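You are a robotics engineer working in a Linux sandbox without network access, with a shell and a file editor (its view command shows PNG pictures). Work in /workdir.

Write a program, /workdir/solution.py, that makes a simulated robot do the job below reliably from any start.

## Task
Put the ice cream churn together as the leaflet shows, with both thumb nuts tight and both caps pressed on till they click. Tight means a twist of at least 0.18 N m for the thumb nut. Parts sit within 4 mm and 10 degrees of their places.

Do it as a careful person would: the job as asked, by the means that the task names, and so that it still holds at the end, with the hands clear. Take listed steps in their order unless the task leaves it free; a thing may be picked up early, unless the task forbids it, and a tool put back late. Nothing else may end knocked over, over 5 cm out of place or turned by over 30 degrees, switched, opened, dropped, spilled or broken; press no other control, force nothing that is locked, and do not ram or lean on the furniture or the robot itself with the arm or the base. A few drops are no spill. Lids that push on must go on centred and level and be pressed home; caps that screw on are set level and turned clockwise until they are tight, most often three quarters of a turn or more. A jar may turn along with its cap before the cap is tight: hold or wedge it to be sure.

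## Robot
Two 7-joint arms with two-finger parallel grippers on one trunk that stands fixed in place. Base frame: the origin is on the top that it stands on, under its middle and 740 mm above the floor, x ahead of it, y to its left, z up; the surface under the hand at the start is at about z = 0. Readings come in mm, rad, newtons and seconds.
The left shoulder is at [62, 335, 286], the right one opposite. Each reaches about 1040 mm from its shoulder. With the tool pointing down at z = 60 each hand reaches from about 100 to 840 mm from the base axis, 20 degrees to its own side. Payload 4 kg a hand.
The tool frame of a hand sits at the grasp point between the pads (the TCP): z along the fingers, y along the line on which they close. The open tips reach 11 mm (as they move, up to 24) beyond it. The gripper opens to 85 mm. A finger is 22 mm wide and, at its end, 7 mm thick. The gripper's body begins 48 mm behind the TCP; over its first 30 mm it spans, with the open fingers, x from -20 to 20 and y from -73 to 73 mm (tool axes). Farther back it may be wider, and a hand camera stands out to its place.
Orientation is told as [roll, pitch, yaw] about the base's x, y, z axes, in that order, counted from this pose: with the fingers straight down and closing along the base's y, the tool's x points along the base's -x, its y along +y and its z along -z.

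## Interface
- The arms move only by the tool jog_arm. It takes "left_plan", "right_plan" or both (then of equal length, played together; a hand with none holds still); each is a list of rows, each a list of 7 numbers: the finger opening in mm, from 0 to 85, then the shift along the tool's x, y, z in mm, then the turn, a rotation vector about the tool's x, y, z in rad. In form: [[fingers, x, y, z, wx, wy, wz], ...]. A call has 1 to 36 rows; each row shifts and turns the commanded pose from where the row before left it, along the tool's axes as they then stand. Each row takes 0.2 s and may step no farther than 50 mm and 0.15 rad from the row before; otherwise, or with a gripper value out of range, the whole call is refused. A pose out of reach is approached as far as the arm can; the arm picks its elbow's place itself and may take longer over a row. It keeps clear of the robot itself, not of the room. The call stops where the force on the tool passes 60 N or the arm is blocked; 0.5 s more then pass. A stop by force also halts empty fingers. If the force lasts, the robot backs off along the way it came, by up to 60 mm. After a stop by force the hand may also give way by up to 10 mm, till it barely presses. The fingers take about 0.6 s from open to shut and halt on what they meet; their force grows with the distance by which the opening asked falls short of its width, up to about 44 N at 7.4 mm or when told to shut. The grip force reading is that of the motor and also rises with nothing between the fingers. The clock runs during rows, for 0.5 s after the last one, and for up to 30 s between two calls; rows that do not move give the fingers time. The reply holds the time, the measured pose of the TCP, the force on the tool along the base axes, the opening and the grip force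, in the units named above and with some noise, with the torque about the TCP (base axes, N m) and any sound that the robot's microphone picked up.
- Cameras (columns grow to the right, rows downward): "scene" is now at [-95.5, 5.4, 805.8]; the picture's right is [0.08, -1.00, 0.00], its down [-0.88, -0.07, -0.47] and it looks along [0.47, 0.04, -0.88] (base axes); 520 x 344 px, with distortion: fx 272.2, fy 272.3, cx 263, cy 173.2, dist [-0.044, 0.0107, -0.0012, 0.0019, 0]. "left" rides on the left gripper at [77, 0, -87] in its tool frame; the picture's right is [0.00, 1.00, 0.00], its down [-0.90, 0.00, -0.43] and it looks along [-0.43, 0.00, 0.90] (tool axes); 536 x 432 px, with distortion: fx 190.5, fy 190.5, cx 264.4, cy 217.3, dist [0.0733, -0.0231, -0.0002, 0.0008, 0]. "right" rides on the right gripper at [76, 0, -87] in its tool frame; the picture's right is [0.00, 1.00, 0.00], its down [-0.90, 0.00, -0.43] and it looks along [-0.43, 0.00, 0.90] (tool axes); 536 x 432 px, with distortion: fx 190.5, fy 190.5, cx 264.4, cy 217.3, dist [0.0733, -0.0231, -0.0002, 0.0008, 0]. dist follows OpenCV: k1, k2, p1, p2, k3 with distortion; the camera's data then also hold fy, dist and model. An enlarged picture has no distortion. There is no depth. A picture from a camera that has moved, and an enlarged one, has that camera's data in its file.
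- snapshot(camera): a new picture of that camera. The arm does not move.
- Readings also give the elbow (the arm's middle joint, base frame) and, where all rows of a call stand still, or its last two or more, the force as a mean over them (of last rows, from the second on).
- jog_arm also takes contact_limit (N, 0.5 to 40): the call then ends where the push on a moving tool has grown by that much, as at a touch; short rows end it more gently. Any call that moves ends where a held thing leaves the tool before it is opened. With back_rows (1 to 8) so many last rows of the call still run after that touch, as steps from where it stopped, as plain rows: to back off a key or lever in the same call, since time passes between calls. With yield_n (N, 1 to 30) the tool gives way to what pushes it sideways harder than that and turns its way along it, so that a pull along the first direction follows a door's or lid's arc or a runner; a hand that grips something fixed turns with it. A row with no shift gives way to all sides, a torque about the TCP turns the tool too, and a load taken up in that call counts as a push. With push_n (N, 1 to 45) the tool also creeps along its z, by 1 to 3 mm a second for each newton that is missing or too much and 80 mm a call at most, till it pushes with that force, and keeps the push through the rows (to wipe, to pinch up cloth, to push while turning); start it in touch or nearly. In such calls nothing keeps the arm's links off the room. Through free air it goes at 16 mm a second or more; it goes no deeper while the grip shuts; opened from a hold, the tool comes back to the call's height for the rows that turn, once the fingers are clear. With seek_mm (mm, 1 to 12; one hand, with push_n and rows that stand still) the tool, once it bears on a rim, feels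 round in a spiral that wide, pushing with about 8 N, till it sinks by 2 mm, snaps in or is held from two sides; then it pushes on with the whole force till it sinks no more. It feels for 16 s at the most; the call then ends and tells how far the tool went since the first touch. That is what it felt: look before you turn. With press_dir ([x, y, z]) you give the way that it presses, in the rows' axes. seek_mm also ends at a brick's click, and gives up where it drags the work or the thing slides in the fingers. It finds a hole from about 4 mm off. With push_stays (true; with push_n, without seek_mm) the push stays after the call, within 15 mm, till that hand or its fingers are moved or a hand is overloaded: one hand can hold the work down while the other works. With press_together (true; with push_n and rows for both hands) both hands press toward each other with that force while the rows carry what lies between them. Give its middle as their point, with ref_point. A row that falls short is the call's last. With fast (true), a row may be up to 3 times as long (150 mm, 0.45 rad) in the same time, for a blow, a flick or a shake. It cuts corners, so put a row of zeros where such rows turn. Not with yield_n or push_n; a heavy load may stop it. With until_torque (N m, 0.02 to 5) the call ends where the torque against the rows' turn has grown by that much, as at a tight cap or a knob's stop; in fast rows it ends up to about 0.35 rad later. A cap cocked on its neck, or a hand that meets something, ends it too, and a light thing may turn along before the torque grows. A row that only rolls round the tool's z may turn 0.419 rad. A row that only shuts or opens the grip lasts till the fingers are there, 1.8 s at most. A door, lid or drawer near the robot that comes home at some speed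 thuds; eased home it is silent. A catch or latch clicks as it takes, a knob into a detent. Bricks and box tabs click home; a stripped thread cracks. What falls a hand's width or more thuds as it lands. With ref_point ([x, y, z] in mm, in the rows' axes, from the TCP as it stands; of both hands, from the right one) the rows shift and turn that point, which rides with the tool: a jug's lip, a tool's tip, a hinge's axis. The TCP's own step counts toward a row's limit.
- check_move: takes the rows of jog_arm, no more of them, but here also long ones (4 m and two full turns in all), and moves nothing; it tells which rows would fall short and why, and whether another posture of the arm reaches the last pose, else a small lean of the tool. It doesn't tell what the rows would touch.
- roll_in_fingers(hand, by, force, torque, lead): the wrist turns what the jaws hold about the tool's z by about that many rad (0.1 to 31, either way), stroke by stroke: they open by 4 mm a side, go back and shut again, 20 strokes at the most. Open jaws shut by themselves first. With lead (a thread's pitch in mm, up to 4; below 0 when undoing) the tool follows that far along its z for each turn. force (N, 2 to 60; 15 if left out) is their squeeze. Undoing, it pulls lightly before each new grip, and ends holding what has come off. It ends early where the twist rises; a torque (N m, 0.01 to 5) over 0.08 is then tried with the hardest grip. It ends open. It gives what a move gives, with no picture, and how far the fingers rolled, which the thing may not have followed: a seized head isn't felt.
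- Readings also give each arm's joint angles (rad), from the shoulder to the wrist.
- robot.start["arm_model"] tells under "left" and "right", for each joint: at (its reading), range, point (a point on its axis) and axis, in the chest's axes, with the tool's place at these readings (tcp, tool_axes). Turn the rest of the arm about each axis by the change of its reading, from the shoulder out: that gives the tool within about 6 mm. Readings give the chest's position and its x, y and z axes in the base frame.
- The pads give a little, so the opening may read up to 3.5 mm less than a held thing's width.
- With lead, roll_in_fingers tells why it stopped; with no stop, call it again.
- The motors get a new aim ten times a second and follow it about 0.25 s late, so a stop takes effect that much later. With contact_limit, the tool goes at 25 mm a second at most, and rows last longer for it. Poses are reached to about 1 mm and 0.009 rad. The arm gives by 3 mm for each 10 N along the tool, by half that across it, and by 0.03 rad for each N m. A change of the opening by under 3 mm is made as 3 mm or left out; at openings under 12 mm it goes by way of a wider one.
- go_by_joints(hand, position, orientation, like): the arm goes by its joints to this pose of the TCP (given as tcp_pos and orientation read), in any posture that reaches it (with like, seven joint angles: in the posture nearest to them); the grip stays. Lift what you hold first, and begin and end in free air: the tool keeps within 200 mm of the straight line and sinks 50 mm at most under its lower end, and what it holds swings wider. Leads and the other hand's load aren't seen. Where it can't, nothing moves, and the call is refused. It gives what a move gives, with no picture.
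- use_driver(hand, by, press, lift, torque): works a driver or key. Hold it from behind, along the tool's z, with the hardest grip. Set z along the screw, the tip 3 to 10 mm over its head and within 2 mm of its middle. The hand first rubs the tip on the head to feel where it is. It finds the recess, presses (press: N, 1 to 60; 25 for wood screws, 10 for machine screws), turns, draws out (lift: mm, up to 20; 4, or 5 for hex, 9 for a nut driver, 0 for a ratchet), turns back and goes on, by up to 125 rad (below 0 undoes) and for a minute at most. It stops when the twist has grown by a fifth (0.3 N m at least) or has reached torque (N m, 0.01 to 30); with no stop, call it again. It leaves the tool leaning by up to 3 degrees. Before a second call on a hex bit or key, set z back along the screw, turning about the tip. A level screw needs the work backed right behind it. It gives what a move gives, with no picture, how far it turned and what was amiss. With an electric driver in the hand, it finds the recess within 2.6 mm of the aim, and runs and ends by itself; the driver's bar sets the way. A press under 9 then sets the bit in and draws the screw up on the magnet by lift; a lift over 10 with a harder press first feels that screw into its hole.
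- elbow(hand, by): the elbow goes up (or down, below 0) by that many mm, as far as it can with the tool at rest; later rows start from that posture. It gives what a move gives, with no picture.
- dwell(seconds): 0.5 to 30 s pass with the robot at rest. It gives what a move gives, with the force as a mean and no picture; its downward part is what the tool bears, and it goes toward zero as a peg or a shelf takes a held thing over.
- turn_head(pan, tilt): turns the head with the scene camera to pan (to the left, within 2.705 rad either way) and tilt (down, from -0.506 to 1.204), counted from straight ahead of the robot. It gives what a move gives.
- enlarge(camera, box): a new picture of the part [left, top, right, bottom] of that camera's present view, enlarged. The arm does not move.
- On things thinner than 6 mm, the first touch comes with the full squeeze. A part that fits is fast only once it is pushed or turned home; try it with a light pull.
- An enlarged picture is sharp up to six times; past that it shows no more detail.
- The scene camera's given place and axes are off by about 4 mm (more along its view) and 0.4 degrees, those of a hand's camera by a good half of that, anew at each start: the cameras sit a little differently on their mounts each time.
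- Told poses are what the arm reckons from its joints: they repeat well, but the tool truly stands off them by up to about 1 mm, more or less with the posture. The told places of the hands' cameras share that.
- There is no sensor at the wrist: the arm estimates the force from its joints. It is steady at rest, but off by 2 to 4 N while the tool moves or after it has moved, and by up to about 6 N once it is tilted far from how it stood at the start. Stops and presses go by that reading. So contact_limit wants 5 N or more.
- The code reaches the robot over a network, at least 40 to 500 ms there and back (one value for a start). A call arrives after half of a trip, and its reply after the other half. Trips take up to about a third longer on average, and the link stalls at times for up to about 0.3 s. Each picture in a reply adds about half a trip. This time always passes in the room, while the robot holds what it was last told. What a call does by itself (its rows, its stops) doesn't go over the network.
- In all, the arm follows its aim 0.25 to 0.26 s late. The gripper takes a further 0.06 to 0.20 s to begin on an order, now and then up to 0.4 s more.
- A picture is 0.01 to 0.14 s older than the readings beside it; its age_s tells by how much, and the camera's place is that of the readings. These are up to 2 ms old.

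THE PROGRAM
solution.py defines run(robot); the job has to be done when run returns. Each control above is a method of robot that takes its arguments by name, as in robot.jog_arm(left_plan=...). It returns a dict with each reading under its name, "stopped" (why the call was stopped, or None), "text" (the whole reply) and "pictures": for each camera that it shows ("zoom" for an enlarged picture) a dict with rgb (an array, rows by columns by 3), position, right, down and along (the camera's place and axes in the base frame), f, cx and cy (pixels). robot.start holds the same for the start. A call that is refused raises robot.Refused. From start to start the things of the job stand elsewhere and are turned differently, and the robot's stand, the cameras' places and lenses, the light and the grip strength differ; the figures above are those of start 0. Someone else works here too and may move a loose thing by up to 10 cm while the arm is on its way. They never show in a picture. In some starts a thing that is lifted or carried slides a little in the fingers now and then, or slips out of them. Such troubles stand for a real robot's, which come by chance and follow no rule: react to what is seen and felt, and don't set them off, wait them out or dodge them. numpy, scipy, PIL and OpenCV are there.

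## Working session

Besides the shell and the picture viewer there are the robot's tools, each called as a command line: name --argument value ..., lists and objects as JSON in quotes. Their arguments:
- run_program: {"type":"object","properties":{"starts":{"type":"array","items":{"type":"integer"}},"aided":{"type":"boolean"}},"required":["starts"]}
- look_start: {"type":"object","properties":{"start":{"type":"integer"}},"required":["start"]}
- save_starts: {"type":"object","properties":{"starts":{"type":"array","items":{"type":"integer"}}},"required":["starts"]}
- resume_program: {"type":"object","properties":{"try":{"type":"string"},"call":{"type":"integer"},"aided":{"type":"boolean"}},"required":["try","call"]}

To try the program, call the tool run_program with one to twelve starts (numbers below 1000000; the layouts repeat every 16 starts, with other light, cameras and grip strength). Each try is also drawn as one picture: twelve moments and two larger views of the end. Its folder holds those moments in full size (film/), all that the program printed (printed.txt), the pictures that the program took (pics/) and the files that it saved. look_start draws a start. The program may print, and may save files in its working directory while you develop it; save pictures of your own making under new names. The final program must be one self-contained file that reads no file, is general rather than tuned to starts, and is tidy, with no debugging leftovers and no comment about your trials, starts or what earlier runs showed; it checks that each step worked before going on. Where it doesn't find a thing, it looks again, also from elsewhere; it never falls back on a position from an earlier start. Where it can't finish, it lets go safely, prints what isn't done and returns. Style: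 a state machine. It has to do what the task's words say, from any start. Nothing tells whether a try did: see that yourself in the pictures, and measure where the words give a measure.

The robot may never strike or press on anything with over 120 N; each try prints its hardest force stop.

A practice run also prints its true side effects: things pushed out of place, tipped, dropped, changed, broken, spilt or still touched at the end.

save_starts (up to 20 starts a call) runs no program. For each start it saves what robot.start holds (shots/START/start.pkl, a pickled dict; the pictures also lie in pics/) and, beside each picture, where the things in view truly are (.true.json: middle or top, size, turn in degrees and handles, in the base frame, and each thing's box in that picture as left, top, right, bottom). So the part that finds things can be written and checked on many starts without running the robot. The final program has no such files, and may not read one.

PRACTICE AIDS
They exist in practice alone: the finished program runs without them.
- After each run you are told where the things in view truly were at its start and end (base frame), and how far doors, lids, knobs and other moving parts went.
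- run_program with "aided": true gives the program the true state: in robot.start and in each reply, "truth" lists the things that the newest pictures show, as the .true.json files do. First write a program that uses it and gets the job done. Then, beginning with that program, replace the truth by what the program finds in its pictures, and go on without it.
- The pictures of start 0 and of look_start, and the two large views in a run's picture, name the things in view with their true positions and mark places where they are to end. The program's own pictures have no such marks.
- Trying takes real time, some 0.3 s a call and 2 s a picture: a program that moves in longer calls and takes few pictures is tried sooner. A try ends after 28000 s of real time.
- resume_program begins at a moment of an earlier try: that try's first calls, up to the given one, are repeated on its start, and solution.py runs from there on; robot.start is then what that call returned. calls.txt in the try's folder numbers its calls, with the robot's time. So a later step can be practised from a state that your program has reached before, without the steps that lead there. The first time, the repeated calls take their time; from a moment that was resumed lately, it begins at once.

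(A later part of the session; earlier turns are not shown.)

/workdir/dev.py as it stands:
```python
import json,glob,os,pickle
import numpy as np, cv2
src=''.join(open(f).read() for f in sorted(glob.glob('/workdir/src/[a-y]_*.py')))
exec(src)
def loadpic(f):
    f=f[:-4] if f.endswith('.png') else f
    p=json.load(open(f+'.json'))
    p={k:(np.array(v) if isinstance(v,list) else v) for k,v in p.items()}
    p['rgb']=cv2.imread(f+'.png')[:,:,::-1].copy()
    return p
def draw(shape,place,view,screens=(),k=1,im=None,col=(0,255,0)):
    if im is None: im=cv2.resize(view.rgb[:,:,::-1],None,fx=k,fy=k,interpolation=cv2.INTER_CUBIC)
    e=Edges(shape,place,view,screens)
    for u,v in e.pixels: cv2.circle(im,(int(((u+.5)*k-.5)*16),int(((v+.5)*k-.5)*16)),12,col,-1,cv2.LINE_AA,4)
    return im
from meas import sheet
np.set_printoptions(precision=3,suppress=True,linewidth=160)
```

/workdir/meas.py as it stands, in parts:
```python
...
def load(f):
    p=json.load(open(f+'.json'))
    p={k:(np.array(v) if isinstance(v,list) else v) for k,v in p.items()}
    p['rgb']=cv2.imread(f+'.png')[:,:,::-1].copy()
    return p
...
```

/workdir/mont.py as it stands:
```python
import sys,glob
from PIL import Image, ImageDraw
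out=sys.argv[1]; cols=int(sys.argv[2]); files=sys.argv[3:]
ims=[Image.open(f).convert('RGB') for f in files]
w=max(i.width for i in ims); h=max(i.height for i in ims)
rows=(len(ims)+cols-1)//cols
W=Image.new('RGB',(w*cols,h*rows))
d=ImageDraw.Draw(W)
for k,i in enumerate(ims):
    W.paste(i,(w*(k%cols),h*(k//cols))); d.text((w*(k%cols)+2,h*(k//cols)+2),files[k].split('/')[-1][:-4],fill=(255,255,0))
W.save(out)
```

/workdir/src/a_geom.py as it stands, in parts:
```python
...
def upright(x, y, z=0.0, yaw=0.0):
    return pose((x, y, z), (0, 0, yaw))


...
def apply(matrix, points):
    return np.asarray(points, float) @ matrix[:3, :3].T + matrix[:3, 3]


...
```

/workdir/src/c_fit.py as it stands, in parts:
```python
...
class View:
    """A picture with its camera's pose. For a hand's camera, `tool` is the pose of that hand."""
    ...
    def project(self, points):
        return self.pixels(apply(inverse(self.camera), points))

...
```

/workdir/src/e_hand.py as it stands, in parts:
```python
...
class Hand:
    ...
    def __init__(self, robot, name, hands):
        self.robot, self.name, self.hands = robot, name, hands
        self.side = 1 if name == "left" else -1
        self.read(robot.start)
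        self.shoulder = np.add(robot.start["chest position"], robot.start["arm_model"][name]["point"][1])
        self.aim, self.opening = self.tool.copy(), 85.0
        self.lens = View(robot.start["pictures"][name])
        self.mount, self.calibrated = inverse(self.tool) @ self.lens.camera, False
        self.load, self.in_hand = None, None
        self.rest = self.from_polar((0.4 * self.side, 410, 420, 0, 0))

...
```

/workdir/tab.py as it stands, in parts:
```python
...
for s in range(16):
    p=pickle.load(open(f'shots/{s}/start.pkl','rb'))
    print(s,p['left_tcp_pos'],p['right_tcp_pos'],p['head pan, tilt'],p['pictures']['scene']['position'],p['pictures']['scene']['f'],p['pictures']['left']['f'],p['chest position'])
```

run_program --starts '[0,4,9,3]' --aided true

```text
start 0: the program crashed; ended at 204 s after 104 calls; force stops 0; side effects: ic scraper0 is still touched; picture: runs/017_start0/film.png
truly, at the start (base frame, mm): churn tub middle [414.0, 6.0, 81.0], turned 114.0 degrees; cream can middle [286.0, -184.0, 53.0], turned -147.0 degrees; dasher shaft middle [81.0, -152.0, 83.0], turned 45.0 degrees; can lid middle [192.0, 115.0, 13.0], turned 179.0 degrees; wooden scraper middle [198.0, -269.0, 51.0], turned 45.0 degrees; wooden scraper middle [156.0, -226.0, 51.0], turned 45.0 degrees; bridge bar middle [400.0, 272.0, 5.0], turned 43.0 degrees; bearing collar middle [672.0, 369.0, 4.0], turned 103.0 degrees; crank arm middle [570.0, 159.0, 37.0], turned 3.0 degrees; crank grip middle [535.0, 365.0, 25.0], turned -71.0 degrees; thumb nut middle [462.0, 181.0, 8.0], turned 91.0 degrees; thumb nut middle [533.0, 291.0, 8.0], turned 151.0 degrees; shaft cap middle [617.0, 82.0, 9.0], turned -31.0 degrees; grip cap middle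 [688.0, 149.0, 8.0], turned -170.0 degrees; leaflet middle [353.0, 497.0, 133.0], turned 42.0 degrees
truly, at the end (base frame, mm): churn tub middle [414.0, 6.0, 81.0], turned 114.0 degrees; cream can middle [414.0, 5.0, 65.0], turned -95.0 degrees; dasher shaft middle [444.0, 9.0, 112.0], turned 98.0 degrees; can lid middle [192.0, 115.0, 13.0], turned 179.0 degrees; wooden scraper middle [365.0, 16.0, 170.0], turned -67.0 degrees; wooden scraper middle [388.0, 3.0, 27.0], turned 24.0 degrees; bridge bar middle [400.0, 272.0, 5.0], turned 43.0 degrees; bearing collar middle [672.0, 369.0, 4.0], turned 103.0 degrees; crank arm middle [570.0, 159.0, 37.0], turned 3.0 degrees; crank grip middle [535.0, 365.0, 25.0], turned -71.0 degrees; thumb nut middle [462.0, 181.0, 8.0], turned 91.0 degrees; thumb nut middle [533.0, 291.0, 8.0], turned 151.0 degrees; shaft cap middle [617.0, 82.0, 9.0], turned -31.0 degrees; grip cap middle [688.0, 149.0, 8.0], turned -170.0 degrees
t [ 0.8 -0.3 21.8] force [-1.2 -0.3 12.3]
    now dasher [413.73   4.74  37.92] | true-mine [ 0.3 -0.7  2.1] yaw 114.0 tilt 2 z [38.0, 208.0] call 68
    now dasher [413.73   4.74  37.92] | true-mine [ 8.3 -8.7  1.1] yaw 114.0 tilt 11 z [32.0, 212.0] call 71
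[10] locate scraper 0.63 at [ 155.3 -226.2   22. ] 44.9 moved [-0.6  0.3  0. ] [ 0.  -0.  -0.1] | true-mine [0.7 0.2 0.5] yaw 45.0 tilt 0 z [22.0, 79.0]
gap 12.1 force [-0.1  0.1  2.3] tool [-0.23  0.14 -0.26]
[11] held scraper 0.59 at [ 155.2 -226.4   21.9] 44.9 moved [-0.2 -0.  -0.1] [-0.3 -0.1  0. ] | true-mine [1.  0.3 0.6] yaw 45.0 tilt 1 z [22.0, 79.0]
[12] locate dasher 0.31 at [415.9   1.3  37.9] -67.2 moved [4.1 0.6 0. ] [-0.  -0.  -1.3] | true-mine [ 6.1 -5.3  1.1] yaw 114.0 tilt 11 z [32.0, 212.0]
[13] held scraper 0.64 at [390.4 -40.9 141.7] -65.9 moved [-0.1 -0.   0.1] [-0.1  0.1  0. ] | true-mine [ 0.7 -0.2 -0.2] yaw -66.0 tilt 0 z [142.0, 199.0]
[14] held scraper 0.72 at [428.4 -28.5 129.6] -67.1 moved [-0.  0. -0.] [0.1 0.  0.1] | true-mine [ 0.6 -0.6 -0.1] yaw -67.0 tilt 0 z [130.0, 187.0]
  down stopped in row 9  off seat [ 0.7  0.1 46. ] z 117.9 force [-1.   0.   1.2]
  push  off seat [ 1.3 -1.6 45.8] force [-1.8  1.9 15.5]
    now scraper [428.33 -28.23 117.72] | true-mine [ 1.7 -1.8 -0.2] yaw -67.0 tilt 1 z [118.0, 175.0] call 91
    now scraper [428.33 -28.23 117.72] | true-mine [ -40.3   31.2 -119.2] yaw 24.0 tilt 90 z [16.0, 38.0] call 94
[15] locate scraper 0.68 at [ 197.7 -268.8   22. ] 45.0 moved [-0.1  0.3 -0. ] [ 0.  0. -0.] | true-mine [ 0.3 -0.2  0.5] yaw 45.0 tilt 0 z [22.0, 79.0]
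gap 12.1 force [-1.2 -0.1  0.7] tool [-0.45  0.36 -0.52]
[16] held scraper 0.6 at [ 197.7 -268.1   21.9] 45.0 moved [ 0.6  0.5 -0.1] [-0.1 -0.6  0.1] | true-mine [ 0.5 -0.7  0.6] yaw 45.0 tilt 0 z [22.0, 79.0]
[17] locate dasher 0.23 at [420.6  -3.7  37.9] -69.2 moved [6.4 2.4 0. ] [ 0.  0. -2.] | true-mine [23.4 12.7 -8.9] yaw 98.0 tilt 23 z [33.0, 191.0]
Traceback (most recent call last):
  File "solution.py", line 1197, in run
    try: job.run()
         ~~~~~~~^^
  File "solution.py", line 903, in run
    state = state()
  File "solution.py", line 1086, in carry
    raise Trouble(f"the {support.kind.name} is not where it was")
<run_path>.Trouble: the dasher is not where it was

start 4: the program crashed; ended at 355 s after 183 calls; force stops 0; side effects: none; picture: runs/017_start4/film.png
truly, at the start (base frame, mm): churn tub middle [364.0, 60.0, 81.0], turned 45.0 degrees; cream can middle [203.0, -97.0, 53.0], turned -141.0 degrees; dasher shaft middle [81.0, -152.0, 83.0], turned 45.0 degrees; can lid middle [445.0, -107.0, 13.0], turned 143.0 degrees; wooden scraper middle [198.0, -269.0, 51.0], turned 45.0 degrees; wooden scraper middle [156.0, -226.0, 51.0], turned 45.0 degrees; bridge bar middle [606.0, 444.0, 5.0], turned -126.0 degrees; bearing collar middle [253.0, 230.0, 4.0], turned -171.0 degrees; crank arm middle [222.0, 115.0, 37.0], turned -134.0 degrees; crank grip middle [458.0, 346.0, 25.0], turned 159.0 degrees; thumb nut middle [513.0, 223.0, 8.0], turned 30.0 degrees; thumb nut middle [578.0, 110.0, 8.0], turned -67.0 degrees; shaft cap middle [426.0, 208.0, 9.0], turned -115.0 degrees; grip cap middle [741.0, 287.0, 8.0], turned 52.0 degrees; leaflet middle [376.0, 472.0, 133.0], turned 44.0 degrees
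truly, at the end (base frame, mm): churn tub middle [364.0, 60.0, 81.0], turned 45.0 degrees; cream can middle [365.0, 60.0, 65.0], turned -151.0 degrees; dasher shaft middle [365.0, 61.0, 99.0], turned -134.0 degrees; can lid middle [365.0, 61.0, 124.0], turned -116.0 degrees; bridge bar middle [365.0, 60.0, 143.0], turned -135.0 degrees; bearing collar middle [253.0, 230.0, 4.0], turned -171.0 degrees; crank arm middle [222.0, 115.0, 37.0], turned -134.0 degrees; crank grip middle [458.0, 346.0, 25.0], turned 159.0 degrees; thumb nut middle [513.0, 223.0, 8.0], turned 30.0 degrees; thumb nut middle [578.0, 110.0, 8.0], turned -67.0 degrees; shaft cap middle [426.0, 208.0, 9.0], turned -115.0 degrees; leaflet middle [376.0, 472.0, 133.0], turned 44.0 degrees
 0. ] | true-mine [-0.1 -0.7  0.8] yaw 144.0 tilt 0 z [0.0, 25.0]
[22] locate dasher 0.82 at [365.1  60.6  16.7] 46.2 moved [ 0.5 -0.1  0. ] [-0.   0.   0.3] | true-mine [-0.1  0.4 -0.7] yaw -134.0 tilt 0 z [16.0, 183.0]
  SLID 0.16833112 0.6838915
[23] held lid 0.68 at [300.1  20.1 199.7] 31.0 moved [-0.5 -0.2 -6.1] [-0.3  1.9 -0. ] | true-mine [ 0.5 -0.4 -0.2] yaw -116.0 tilt 1 z [198.0, 226.0]
[24] held lid 0.71 at [365.3  60.7 190.5] 31.5 moved [ 0.1 -0.   0.1] [-0.1 -0.1 -0. ] | true-mine [ 0.7 -0.7 -0. ] yaw -116.0 tilt 0 z [190.0, 216.0]
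  down stopped in row 7  off seat [-0.2  0.1 -0.4] z 111.3 force [ 0.6 -0.1  1.3]
    now lid [365.07  60.56 111.34] | true-mine [0.9 0.4 0.2] yaw -116.0 tilt 0 z [111.0, 136.0] call 156
    now lid [365.07  60.56 111.34] | true-mine [-0.1  0.4  0.2] yaw -116.0 tilt 0 z [111.0, 136.0] call 159
[25] locate bridge 0.98 at [605.9 444.6  -0. ] -125.8 moved [-0.5 -0.4 -0. ] [0.  0.  0.2] | true-mine [ 0.1 -0.6  0. ] yaw -126.0 tilt 0 z [0.0, 10.0]
gap 42.0 force [ 0.8 -1.   2.1] tool [-0.11  0.18 -0.1 ]
[26] held bridge 0.97 at [605.2 444.8   0. ] 54.2 moved [-0.3  0.6  0.1] [-0.   0.1 -0. ] | true-mine [ 0.8  0.2 -0. ] yaw -126.0 tilt 0 z [0.0, 10.0]
[27] locate tub 0.8 at [364.  60.   0.] 45.1 moved [-0.2  0.1 -0. ] [ 0.  -0.   0.2] | true-mine [-0.  0. -0.] yaw 45.0 tilt 0 z [0.0, 162.0]
[28] held bridge 0.9 at [399.4  23.7 202.7] 44.9 moved [-0.1  0.1 -0.4] [ 0.  -0.2 -0.1] | true-mine [0.6 0.3 0.3] yaw -135.0 tilt 0 z [203.0, 214.0]
  way in None
[29] held bridge 0.91 at [364.3  60.2 167.9] 44.8 moved [ 0.2  0.  -0.1] [-0.   0.2 -0. ] | true-mine [ 0.7 -0.2  0.1] yaw -135.0 tilt 0 z [168.0, 179.0]
  down stopped in row 18 off seat [ 0.3 -0.1 -0.2] z 137.8 force [-1.8  0.  -0.3]
    now bridge [364.05  59.98 137.84] | true-mine [ 1.  -1.   0.2] yaw -135.0 tilt 0 z [138.0, 148.0] call 180
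    now bridge [364.05  59.98 137.84] | true-mine [1.  0.  0.2] yaw -135.0 tilt 0 z [138.0, 148.0] call 183
Traceback (most recent call last):
  File "solution.py", line 1197, in run
    try: job.run()
         ~~~~~~~^^
  File "solution.py", line 903, in run
    state = state()
  File "solution.py", line 1046, in choose
    raise Trouble("no hand reaches the " + kind.name)
<run_path>.Trouble: no hand reaches the collar

start 9: the program crashed; ended at 337 s after 174 calls; force stops 0; side effects: none; picture: runs/017_start9/film.png
truly, at the start (base frame, mm): churn tub middle [446.0, 58.0, 81.0], turned -42.0 degrees; cream can middle [226.0, -7.0, 53.0], turned 173.0 degrees; dasher shaft middle [117.0, -117.0, 83.0], turned 45.0 degrees; can lid middle [369.0, -164.0, 13.0], turned -67.0 degrees; wooden scraper middle [233.0, -233.0, 51.0], turned 45.0 degrees; wooden scraper middle [191.0, -191.0, 51.0], turned 45.0 degrees; bridge bar middle [652.0, 358.0, 5.0], turned -105.0 degrees; bearing collar middle [629.0, 57.0, 4.0], turned 74.0 degrees; crank arm middle [602.0, 143.0, 37.0], turned -27.0 degrees; crank grip middle [509.0, 263.0, 25.0], turned -31.0 degrees; thumb nut middle [249.0, 178.0, 8.0], turned 7.0 degrees; thumb nut middle [725.0, 184.0, 8.0], turned 97.0 degrees; shaft cap middle [474.0, 309.0, 9.0], turned -134.0 degrees; grip cap middle [670.0, 84.0, 8.0], turned 26.0 degrees; leaflet middle [340.0, 488.0, 133.0], turned 40.0 degrees
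truly, at the end (base frame, mm): churn tub middle [446.0, 58.0, 81.0], turned -42.0 degrees; cream can middle [446.0, 57.0, 65.0], turned -148.0 degrees; dasher shaft middle [446.0, 57.0, 99.0], turned 137.0 degrees; can lid middle [446.0, 57.0, 124.0], turned -29.0 degrees; bridge bar middle [446.0, 57.0, 156.0], turned 139.0 degrees; bearing collar middle [629.0, 57.0, 4.0], turned 74.0 degrees; crank arm middle [602.0, 143.0, 37.0], turned -27.0 degrees; crank grip middle [509.0, 263.0, 25.0], turned -31.0 degrees; thumb nut middle [249.0, 178.0, 8.0], turned 7.0 degrees; thumb nut middle [725.0, 184.0, 8.0], turned 97.0 degrees; shaft cap middle [474.0, 309.0, 9.0], turned -134.0 degrees; grip cap middle [670.0, 84.0, 8.0], turned 26.0 degrees
ue-mine [0.6 0.1 0.5] yaw -67.0 tilt 0 z [0.0, 25.0]
[22] locate dasher 0.78 at [445.6  56.4  16.7] -43.7 moved [-2.8  0.2  0. ] [ 0.  -0.  -0.5] | true-mine [ 0.4  0.6 -0.7] yaw 137.0 tilt 0 z [16.0, 183.0]
[23] held lid 0.75 at [381.5  90.1 202.9] -28.3 moved [-0.  -0.  -0.1] [-0.1 -0.  -0. ] | true-mine [ 0.5 -0.  -0.4] yaw -28.0 tilt 0 z [202.0, 228.0]
[24] held lid 0.7 at [445.6  56.6 190.6] -28.8 moved [ 0. -0.  0.] [-0. -0. -0.] | true-mine [ 0.3  0.4 -0.1] yaw -29.0 tilt 0 z [190.0, 216.0]
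  down stopped in row 7  off seat [-0.1 -0.  -1. ] z 110.7 force [-0.8  0.6  3. ]
    now lid [445.61  56.44 110.72] | true-mine [0.4 0.6 0.8] yaw -29.0 tilt 0 z [111.0, 136.0] call 147
    now lid [445.61  56.44 110.72] | true-mine [0.4 0.6 0.8] yaw -29.0 tilt 0 z [111.0, 136.0] call 150
[25] locate bridge 0.98 at [651.9 358.   -0. ] -104.7 moved [-0.  -0.1 -0. ] [0.  0.  0.3] | true-mine [ 0.1 -0.   0. ] yaw -105.0 tilt 0 z [0.0, 10.0]
gap 41.9 force [2.2 0.3 2.8] tool [-0.09 -0.24  0.6 ]
[26] held bridge 0.97 at [651.7 358.1  -0. ] 75.2 moved [ 0.   0.2 -0. ] [-0.   0.1 -0. ] | true-mine [ 0.3 -0.1  0. ] yaw -105.0 tilt 0 z [0.0, 10.0]
[27] locate tub 0.84 at [444.9  56.9   0. ] -40.9 moved [ 0.4 -1.6 -0. ] [-0.  -0.   0.9] | true-mine [ 1.1  1.1 -0. ] yaw -42.0 tilt 0 z [0.0, 162.0]
[28] held bridge 0.89 at [412.9  21.3 201.9] -41.8 moved [-0.   0.  -0.4] [-0.  -0.1 -0. ] | true-mine [0.1 0.7 1.1] yaw 138.0 tilt 1 z [202.0, 213.0]
  way in None
[29] held bridge 0.89 at [445.   56.9 167.2] -40.9 moved [ 0.1  0.  -0.3] [-0.   0.1 -0. ] | true-mine [0.1 0.1 0.8] yaw 139.0 tilt 0 z [168.0, 179.0]
  down stopped in row 12 off seat [ 0.4  0.4 12.4] z 150.4 force [0.4 0.9 1.1]
  push  off seat [ 1.9 -0.9  9.5] force [-0.3  1.2 11.9]
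    now bridge [444.85  56.91 147.48] | true-mine [1.1 0.1 3.5] yaw 139.0 tilt 7 z [138.0, 174.0] call 171
    now bridge [444.85  56.91 147.48] | true-mine [1.1 0.1 3.5] yaw 139.0 tilt 8 z [137.0, 175.0] call 174
Traceback (most recent call last):
  File "solution.py", line 1197, in run
    try: job.run()
         ~~~~~~~^^
  File "solution.py", line 903, in run
    state = state()
  File "solution.py", line 1046, in choose
    raise Trouble("no hand reaches the " + kind.name)
<run_path>.Trouble: no hand reaches the collar

start 3: the program crashed; ended at 338 s after 166 calls; force stops 0; side effects: none; picture: runs/017_start3/film.png
truly, at the start (base frame, mm): churn tub middle [241.0, 134.0, 81.0], turned -52.0 degrees; cream can middle [390.0, -98.0, 53.0], turned -22.0 degrees; dasher shaft middle [81.0, -152.0, 83.0], turned 45.0 degrees; can lid middle [297.0, -201.0, 13.0], turned -50.0 degrees; wooden scraper middle [198.0, -269.0, 51.0], turned 45.0 degrees; wooden scraper middle [156.0, -226.0, 51.0], turned 45.0 degrees; bridge bar middle [555.0, 436.0, 5.0], turned 41.0 degrees; bearing collar middle [491.0, 69.0, 4.0], turned 101.0 degrees; crank arm middle [548.0, 228.0, 37.0], turned -164.0 degrees; crank grip middle [577.0, 367.0, 25.0], turned -104.0 degrees; thumb nut middle [475.0, 164.0, 8.0], turned -171.0 degrees; thumb nut middle [668.0, 156.0, 8.0], turned -114.0 degrees; shaft cap middle [380.0, 49.0, 9.0], turned -81.0 degrees; grip cap middle [298.0, 259.0, 8.0], turned -68.0 degrees; leaflet middle [417.0, 507.0, 133.0], turned 43.0 degrees
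truly, at the end (base frame, mm): churn tub middle [241.0, 134.0, 81.0], turned -52.0 degrees; cream can middle [240.0, 135.0, 65.0], turned 112.0 degrees; dasher shaft middle [240.0, 135.0, 99.0], turned 127.0 degrees; can lid middle [240.0, 136.0, 124.0], turned -38.0 degrees; wooden scraper middle [259.0, 110.0, 79.0], turned -53.0 degrees; bridge bar middle [555.0, 436.0, 5.0], turned 41.0 degrees; bearing collar middle [491.0, 69.0, 4.0], turned 101.0 degrees; crank arm middle [548.0, 228.0, 37.0], turned -164.0 degrees; crank grip middle [577.0, 367.0, 25.0], turned -104.0 degrees; thumb nut middle [475.0, 164.0, 8.0], turned -171.0 degrees; thumb nut middle [668.0, 156.0, 8.0], turned -114.0 degrees; shaft cap middle [380.0, 49.0, 9.0], turned -81.0 degrees; grip cap middle [298.0, 259.0, 8.0], turned -68.0 degrees; leaflet middle [417.0, 507.0, 133.0], turned 43.0 degrees
  2.23  0.21  0.94 -0.31] [-1.62  0.2  -1.71 -0.01  0.21  0.01 -0.22]
[17] locate dasher 0.76 at [241.2 134.6  14.7] -51.2 moved [-0.5  0.6  0. ] [-0.  -0.   0.9] | true-mine [-1.2 -0.6  1.3] yaw 128.0 tilt 0 z [16.0, 183.0]
  SLID 0.3062689 0.6380813
[18] held scraper 0.64 at [189.6 134.9 135.9] -52.0 moved [-0.8  0.3 -6.3] [0.1 0.2 0. ] | true-mine [-0.6  0.2  0.6] yaw -52.0 tilt 0 z [136.0, 194.0]
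  way in None
[19] held scraper 0.57 at [221.4 159.9 101.3] -51.5 moved [-0.2  0.1  0.3] [0.1 0.6 0. ] | true-mine [-0.4 -0.6  0.2] yaw -52.0 tilt 0 z [102.0, 159.0]
  down stopped in row 30 off seat [0.2 0.1 1. ] z 49.7 force [-0.1 -0.6  1.8]
    now scraper [221.15 159.51  49.7 ] | true-mine [-0.1 -0.5  0.8] yaw -52.0 tilt 0 z [50.0, 107.0] call 137
    now scraper [221.15 159.51  49.7 ] | true-mine [-0.1  1.5  0.8] yaw -52.0 tilt 0 z [50.0, 107.0] call 140
[20] locate lid 0.73 at [ 297.5 -201.     0.1] -50.0 moved [0.3 0.4 0.1] [ 0.  0. -0.] | true-mine [-0.5  0.   0.4] yaw -50.0 tilt 0 z [0.0, 25.0]
gap 29.5 force [ 0.  -0.6  0.1] tool [0.49 0.41 0.48]
[21] held lid 0.67 at [ 298.2 -200.8    0.4] -65.0 moved [0.1 0.7 0.3] [-0.   0.6  0. ] | true-mine [-1.2 -0.1  0.1] yaw -50.0 tilt 0 z [0.0, 25.0]
[22] locate dasher 0.81 at [240.4 135.3  14.7] -52.3 moved [-1.1 -0.2  0. ] [ 0.   0.  -1.1] | true-mine [-0.4 -0.3  1.3] yaw 127.0 tilt 0 z [16.0, 183.0]
[23] held lid 0.65 at [195.  193.2 199.9] -51.2 moved [0.2 0.  0. ] [ 0.  -0.6  0. ] | true-mine [-1.  -0.2 -0.4] yaw -37.0 tilt 0 z [199.0, 225.0]
[24] held lid 0.66 at [240.1 136.1 188.8] -52.6 moved [-0.   0.   0.2] [ 0.   0.3 -0. ] | true-mine [-0.2 -0.1 -0.3] yaw -38.0 tilt 0 z [188.0, 214.0]
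  down stopped in row 5  off seat [ 0.1 -0.4  1.6] z 111.3 force [-0.6 -0.7  0.3]
    now lid [240.37 135.32 111.32] | true-mine [-0.4 -0.3  0.2] yaw -38.0 tilt 0 z [111.0, 136.0] call 163
    now lid [240.37 135.32 111.32] | true-mine [-0.4  0.7  0.2] yaw -38.0 tilt 0 z [111.0, 136.0] call 166
Traceback (most recent call last):
  File "solution.py", line 1197, in run
    try: job.run()
         ~~~~~~~^^
  File "solution.py", line 903, in run
    state = state()
  File "solution.py", line 1046, in choose
    raise Trouble("no hand reaches the " + kind.name)
<run_path>.Trouble: no hand reaches the bridge
```

```bash
cd /workdir && head -32 runs/017_start0/printed.txt | cut -c1-220; echo; grep -h "posture\|unwound\|\* " runs/017_start{4,9,3}/printed.txt | cut -c1-200
```

```text
unwound left [-0.39  0.24  0.03  1.21 -0.01  1.68  0.02] [ 0.01  0.01  0.03 -0.01 -0.01  0.    0.02]
unwound right [-0.39  0.25  0.03  1.21 -0.01  1.68  0.02] [ 0.01  0.01  0.03 -0.01 -0.01  0.    0.02]
calibrated left [-0.14  0.11  0.    0.53  4.02  4.42 -0.    0.    0.  ] [-0.12  0.18  0.   -0.42  3.87  4.32 -0.    0.01  0.  ] 0.8922102
[0] locate cream can 0.93 at [ 285.7 -184.     0. ] -147.0 moved [ 0.2 -0.1  0. ] [ 0.  0. -0.] | true-mine [ 0.3  0.  -0. ] yaw -147.0 tilt 0 z [0.0, 106.0]
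gap 3.5 force [-1.7  0.8  3. ] tool [-0.38 -0.07  0.31]
[1] held cream can 0.8 at [ 286.3 -183.1   -0.2] -117.0 moved [-1.1  0.  -0.2] [0.  0.2 0. ] | true-mine [-0.1  0.3  0.2] yaw -146.0 tilt 0 z [0.0, 106.0]
[2] locate tub 0.96 at [414.2   5.8   0. ] 114.1 moved [-0.1 -0.3  0. ] [-0.   0.  -0.1] | true-mine [-0.2  0.2 -0. ] yaw 114.0 tilt 0 z [0.0, 162.0]
[3] held cream can 0.79 at [412.5   5.9 140.4] -66.0 moved [-0.3 -0.4 -0.5] [-0.3  0.1  0. ] | true-mine [ 0.3 -1.   0.6] yaw -95.0 tilt 0 z [140.0, 247.0]
  way in None
[4] held cream can 0.79 at [414.2   5.8  39.5] -66.0 moved [-0.1 -0.2 -0. ] [-0.1  0.1 -0. ] | true-mine [-0.3 -0.8  0.5] yaw -95.0 tilt 1 z [40.0, 146.0]
  down stopped in row 17 off seat [0.1 0.1 0. ] z 12.0 force [-0.4  1.2 -2. ]
    now cream can [414.2    5.82  12.03] | true-mine [-0.2 -0.8 -0. ] yaw -95.0 tilt 0 z [12.0, 118.0] call 40
    now cream can [414.2    5.82  12.03] | true-mine [-0.2 -0.8 -0. ] yaw -95.0 tilt 0 z [12.0, 118.0] call 43
[5] locate dasher 0.76 at [  81.6 -151.3    0. ] 44.7 moved [0.9 0.1 0. ] [ 0.   0.  -0.3] | true-mine [-0.6 -0.7 -0. ] yaw 45.0 tilt 0 z [0.0, 167.0]
gap 4.8 force [-0.1 -0.8  2.1] tool [ 0.03 -0.33 -0.42]
[6] held dasher 0.83 at [  81.1 -152.1    0.3] -135.2 moved [0.9 0.2 0.2] [-0.1 -0.3  0.1] | true-mine [-0.5 -0.1 -0.2] yaw 45.0 tilt 0 z [0.0, 167.0]
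[7] locate cream can 0.79 at [413.7   4.7  12.1] -65.9 moved [ 0.8 -0.9  0. ] [ 0.  0. -0.] | true-mine [ 0.3  0.3 -0.1] yaw -95.0 tilt 0 z [12.0, 118.0]
  SLID 0.76873493 0.8257418
[8] held dasher 0.83 at [415.4   5.2 141.1] -65.7 moved [ 1.4  0.3 -1.9] [ 0.1 -1.   0. ] | true-mine [ 0.8 -0.7  1.9] yaw 114.0 tilt 0 z [142.0, 309.0]
  way in None
[9] held dasher 0.88 at [413.7   4.3  44.8] -65.7 moved [ 0.6 -0.1 -0.3] [-0.  -0.3  0.1] | true-mine [0.7 0.2 2.2] yaw 114.0 tilt 1 z [46.0, 214.0]
  down stopped in row 7  off seat [-0.4  0.4 21.8] z 37.9 force [-0.8 -0.3  1.1]
  push  off seat [ 0.8 -0.3 21.8] force [-1.2 -0.3 12.3]
    now dasher [413.73   4.74  37.92] | true-mine [ 0.3 -0.7  2.1] yaw 114.0 tilt 2 z [38.0, 208.0] call 68
    now dasher [413.73   4.74  37.92] | true-mine [ 8.3 -8.7  1.1] yaw 114.0 tilt 11 z [32.0, 212.0] call 71
[10] locate scraper 0.63 at [ 155.3 -226.2   22. ] 44.9 moved [-0.6  0.3  0. ] [ 0.  -0.  -0.1] | true-mine [0.7 0.2 0.5] yaw 45.0 tilt 0 z [22.0, 79.0]
gap 12.1 force [-0.1  0.1  2.3] tool [-0.23  0.14 -0.26]
[11] held scraper 0.59 at [ 155.2 -226.4   21.9] 44.9 moved [-0.2 -0.  -0.1] [-0.3 -0.1  0. ] | true-mine [1.  0.3 0.6] yaw 45.0 tilt 1 z [22.0, 79.0]
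[12] locate dasher 0.31 at [415.9   1.3  37.9] -67.2 moved [4.1 0.6 0. ] [-0.  -0.  -1.3] | true-mine [ 6.1 -5.3  1.1] yaw 114.0 tilt 11 z [32.0, 212.0]
[13] held scraper 0.64 at [390.4 -40.9 141.7] -65.9 moved [-0.1 -0.   0.1] [-0.1  0.1  0. ] | true-mine [ 0.7 -0.2 -0.2] yaw -66.0 tilt 0 z [142.0, 199.0]
[14] held scraper 0.72 at [428.4 -28.5 129.6] -67.1 moved [-0.  0. -0.] [0.1 0.  0.1] | true-mine [ 0.6 -0.6 -0.1] yaw -67.0 tilt 0 z [130.0, 187.0]
  down stopped in row 9  off seat [ 0.7  0.1 46. ] z 117.9 force [-1.   0.   1.2]

unwound left [-0.37  0.24  0.06  1.22 -0.01  1.68  0.02] [ 0.03  0.    0.06 -0.01 -0.01 -0.    0.03]
unwound right [-0.37  0.24  0.06  1.22 -0.02  1.68  0.02] [ 0.03  0.01  0.06 -0.01 -0.02  0.    0.03]
   posture left [ 0.03  0.42 -1.01  1.59  0.36  1.33  1.85] [-0.71  0.16 -1.01 -0.01  0.36  0.06 -0.35]
unwound left [-0.36  0.24  0.04  1.22 -0.01  1.68  0.  ] [ 0.04  0.01  0.04 -0.01 -0.01  0.    0.  ]
unwound right [-0.39  0.25  0.03  1.21 -0.01  1.68  0.02] [ 0.01  0.01  0.03 -0.01 -0.01  0.    0.02]
unwound left [-0.38  0.24  0.05  1.22 -0.01  1.68  0.02] [ 0.02  0.    0.05 -0.   -0.01  0.    0.02]
unwound right [-0.37  0.24  0.06  1.22 -0.02  1.68  0.03] [ 0.03  0.01  0.06 -0.01 -0.02  0.    0.02]
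   posture left [-0.62  0.17 -1.71  2.23  0.21  0.94 -0.31] [-1.62  0.2  -1.71 -0.01  0.21  0.01 -0.22]
```

```bash
cd /workdir && ls runs/017_start9/pics | tail -12; python3 mont.py m.png 2 runs/017_start9/pics/fit027.jpg runs/017_start9/pics/fit028.jpg runs/017_start0/pics/fit008.jpg runs/017_start0/pics/fit006.jpg
```

```text
188_zoom.json
188_zoom.png
191_zoom.json
191_zoom.png
192_zoom.json
192_zoom.png
199_zoom.json
199_zoom.png
203_left.json
203_left.png
207_left.json
207_left.pngTraceback (most recent call last):
  File "/workdir/mont.py", line 4, in <module>
    ims=[Image.open(f).convert('RGB') for f in files]
         ~~~~~~~~~~^^^
    fp = builtins.open(filename, "rb")
FileNotFoundError: [Errno 2] No such file or directory: 'runs/017_start9/pics/fit027.jpg'
```

View /workdir/m.png

```text
The path /workdir/m.png does not exist. Please provide a valid path.
```

```bash
cd /workdir && ls runs/017_start9/ | head; python3 mont.py m.png 2 runs/017_start9/fit027.jpg runs/017_start9/fit028.jpg runs/017_start0/fit008.jpg runs/017_start0/fit006.jpg
```

```text
calls.txt
film
film.png
fit000.jpg
fit001.jpg
fit002.jpg
fit003.jpg
fit004.jpg
fit005.jpg
fit006.jpg
```

View /workdir/m.png

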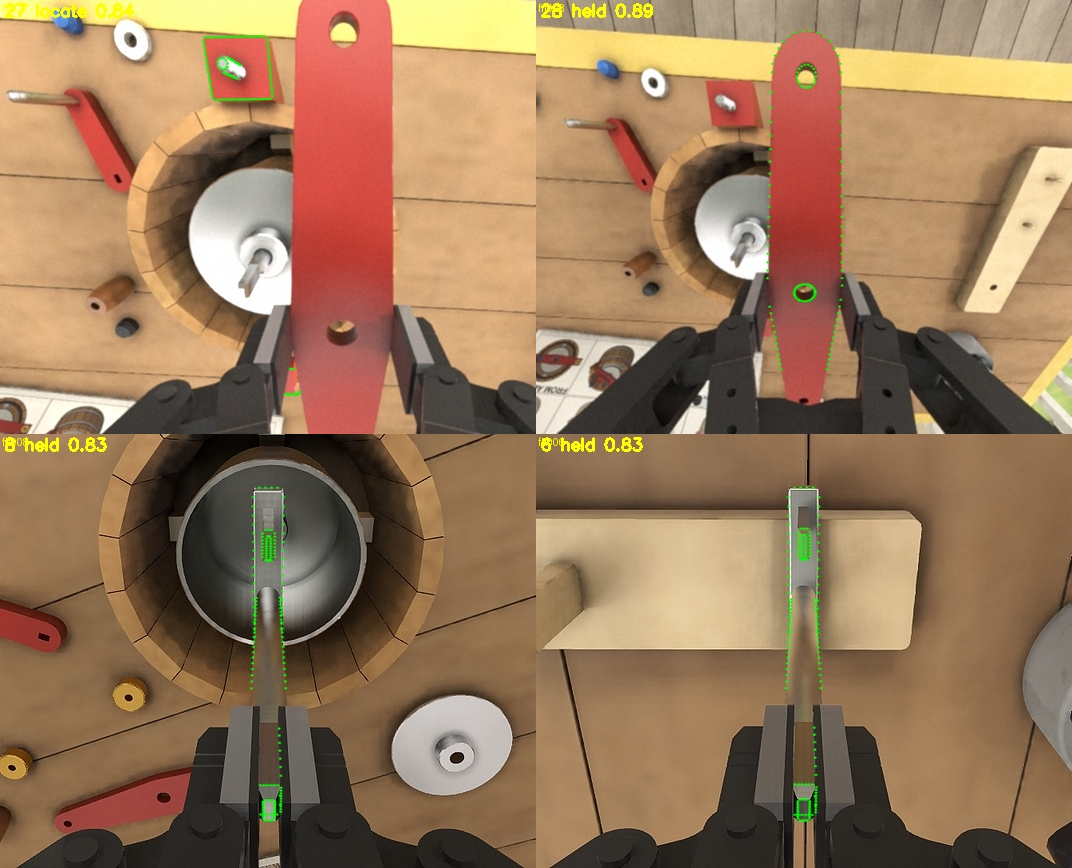

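```bash
cd /workdir && cat > t9.py <<'E'
from dev import *
ims=[]
for s in range(16):
    st=pickle.load(open(f'shots/{s}/start.pkl','rb'))
    im=st['pictures']['scene']['rgb'][:,:,::-1].copy()
    cv2.putText(im,f"{s} {np.round(st['head pan, tilt'],2)}",(4,16),0,.55,(0,255,255),2)
    ims.append(im)
cv2.imwrite('m.png',np.vstack([np.hstack(ims[i:i+3]) for i in range(0,9,3)]))
ims+= [ims[0]*0]*2
cv2.imwrite('m2.png',np.vstack([np.hstack(ims[i:i+3]) for i in range(9,18,3)]))
E
python3 t9.py
```

```text
(no output)
```

View /workdir/m.png

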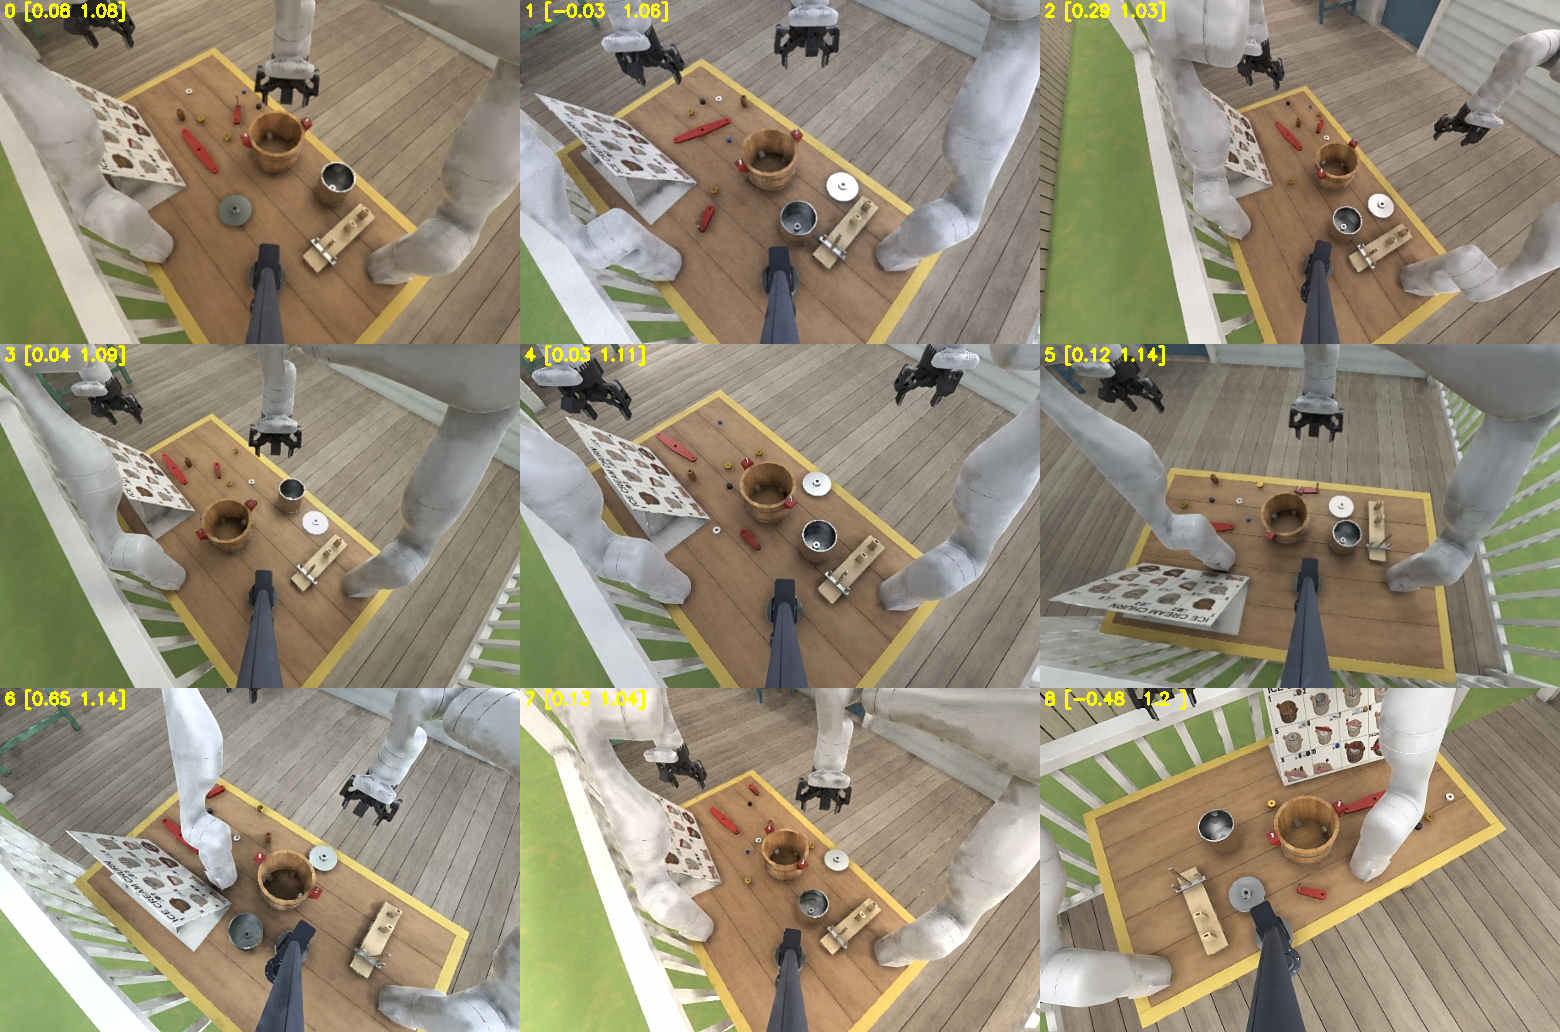

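View /workdir/m2.png

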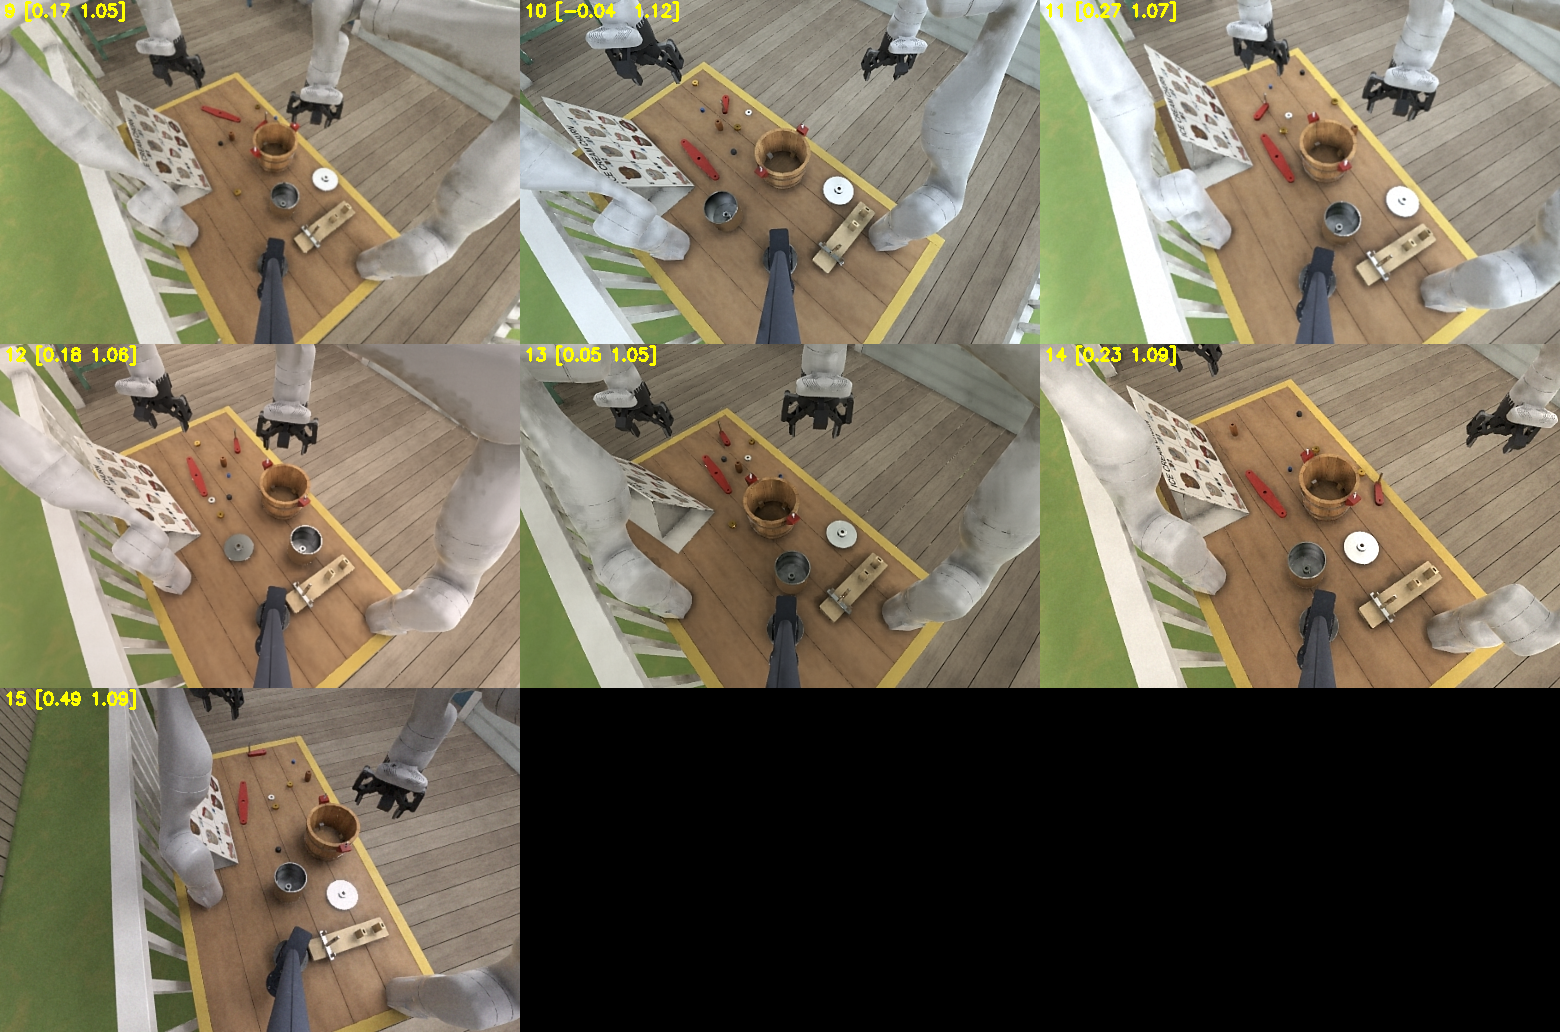

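```bash
cd /workdir && cat > t9.py <<'E'
from dev import *
ims=[]
for s,cam in ((13,'scene'),(1,'scene'),(4,'left'),(8,'right'),(5,'scene'),(0,'left')):
    st=pickle.load(open(f'shots/{s}/start.pkl','rb'))
    tr=[t for c in ('scene','left','right') for t in json.load(open(f'shots/{s}/pics/000_{c}.true.json')) if t['name']=='leaflet'] if isinstance(json.load(open(f'shots/{s}/pics/000_scene.true.json')),list) else None
    if tr is None: print(json.load(open(f'shots/{s}/pics/000_scene.true.json')).keys()); break
    t=tr[0]; print(s,t)
    v=View(st['pictures'][cam]); im=v.rgb[:,:,::-1].copy()
    P=upright(*t['centre'][:2],0,np.radians(t['yaw']))
    def ln(a,b,c):
        p=v.project(apply(P,np.linspace(a,b,20))); cv2.polylines(im,[np.int32(p*16)],False,c,1,cv2.LINE_AA,4)
    ln((-210,-96,0),(210,-96,0),(0,255,0)); ln((-210,96,0),(210,96,0),(255,0,0))
    for x in (-210,210):
        ln((x,-96,0),(x,96,0),(0,255,255)); ln((x,-96,0),(x,28,265),(0,0,255))
    ln((-210,28,265),(210,28,265),(0,0,255))
    o=np.zeros((432,536,3),np.uint8); o[:im.shape[0],:im.shape[1]]=im; ims.append(o)
cv2.imwrite('m.png',np.vstack([np.hstack(ims[i:i+3]) for i in range(0,6,3)]))
E
python3 t9.py
```

```text
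dict_keys(['time_s', 'things'])Traceback (most recent call last):
  File "/workdir/t9.py", line 17, in <module>
    cv2.imwrite('m.png',np.vstack([np.hstack(ims[i:i+3]) for i in range(0,6,3)]))
                                   ~~~~~~~~~^^^^^^^^^^^^
    return _nx.concatenate(arrs, 1, dtype=dtype, casting=casting)
           ~~~~~~~~~~~~~~~^^^^^^^^^^^^^^^^^^^^^^^^^^^^^^^^^^^^^^^
ValueError: need at least one array to concatenate
```

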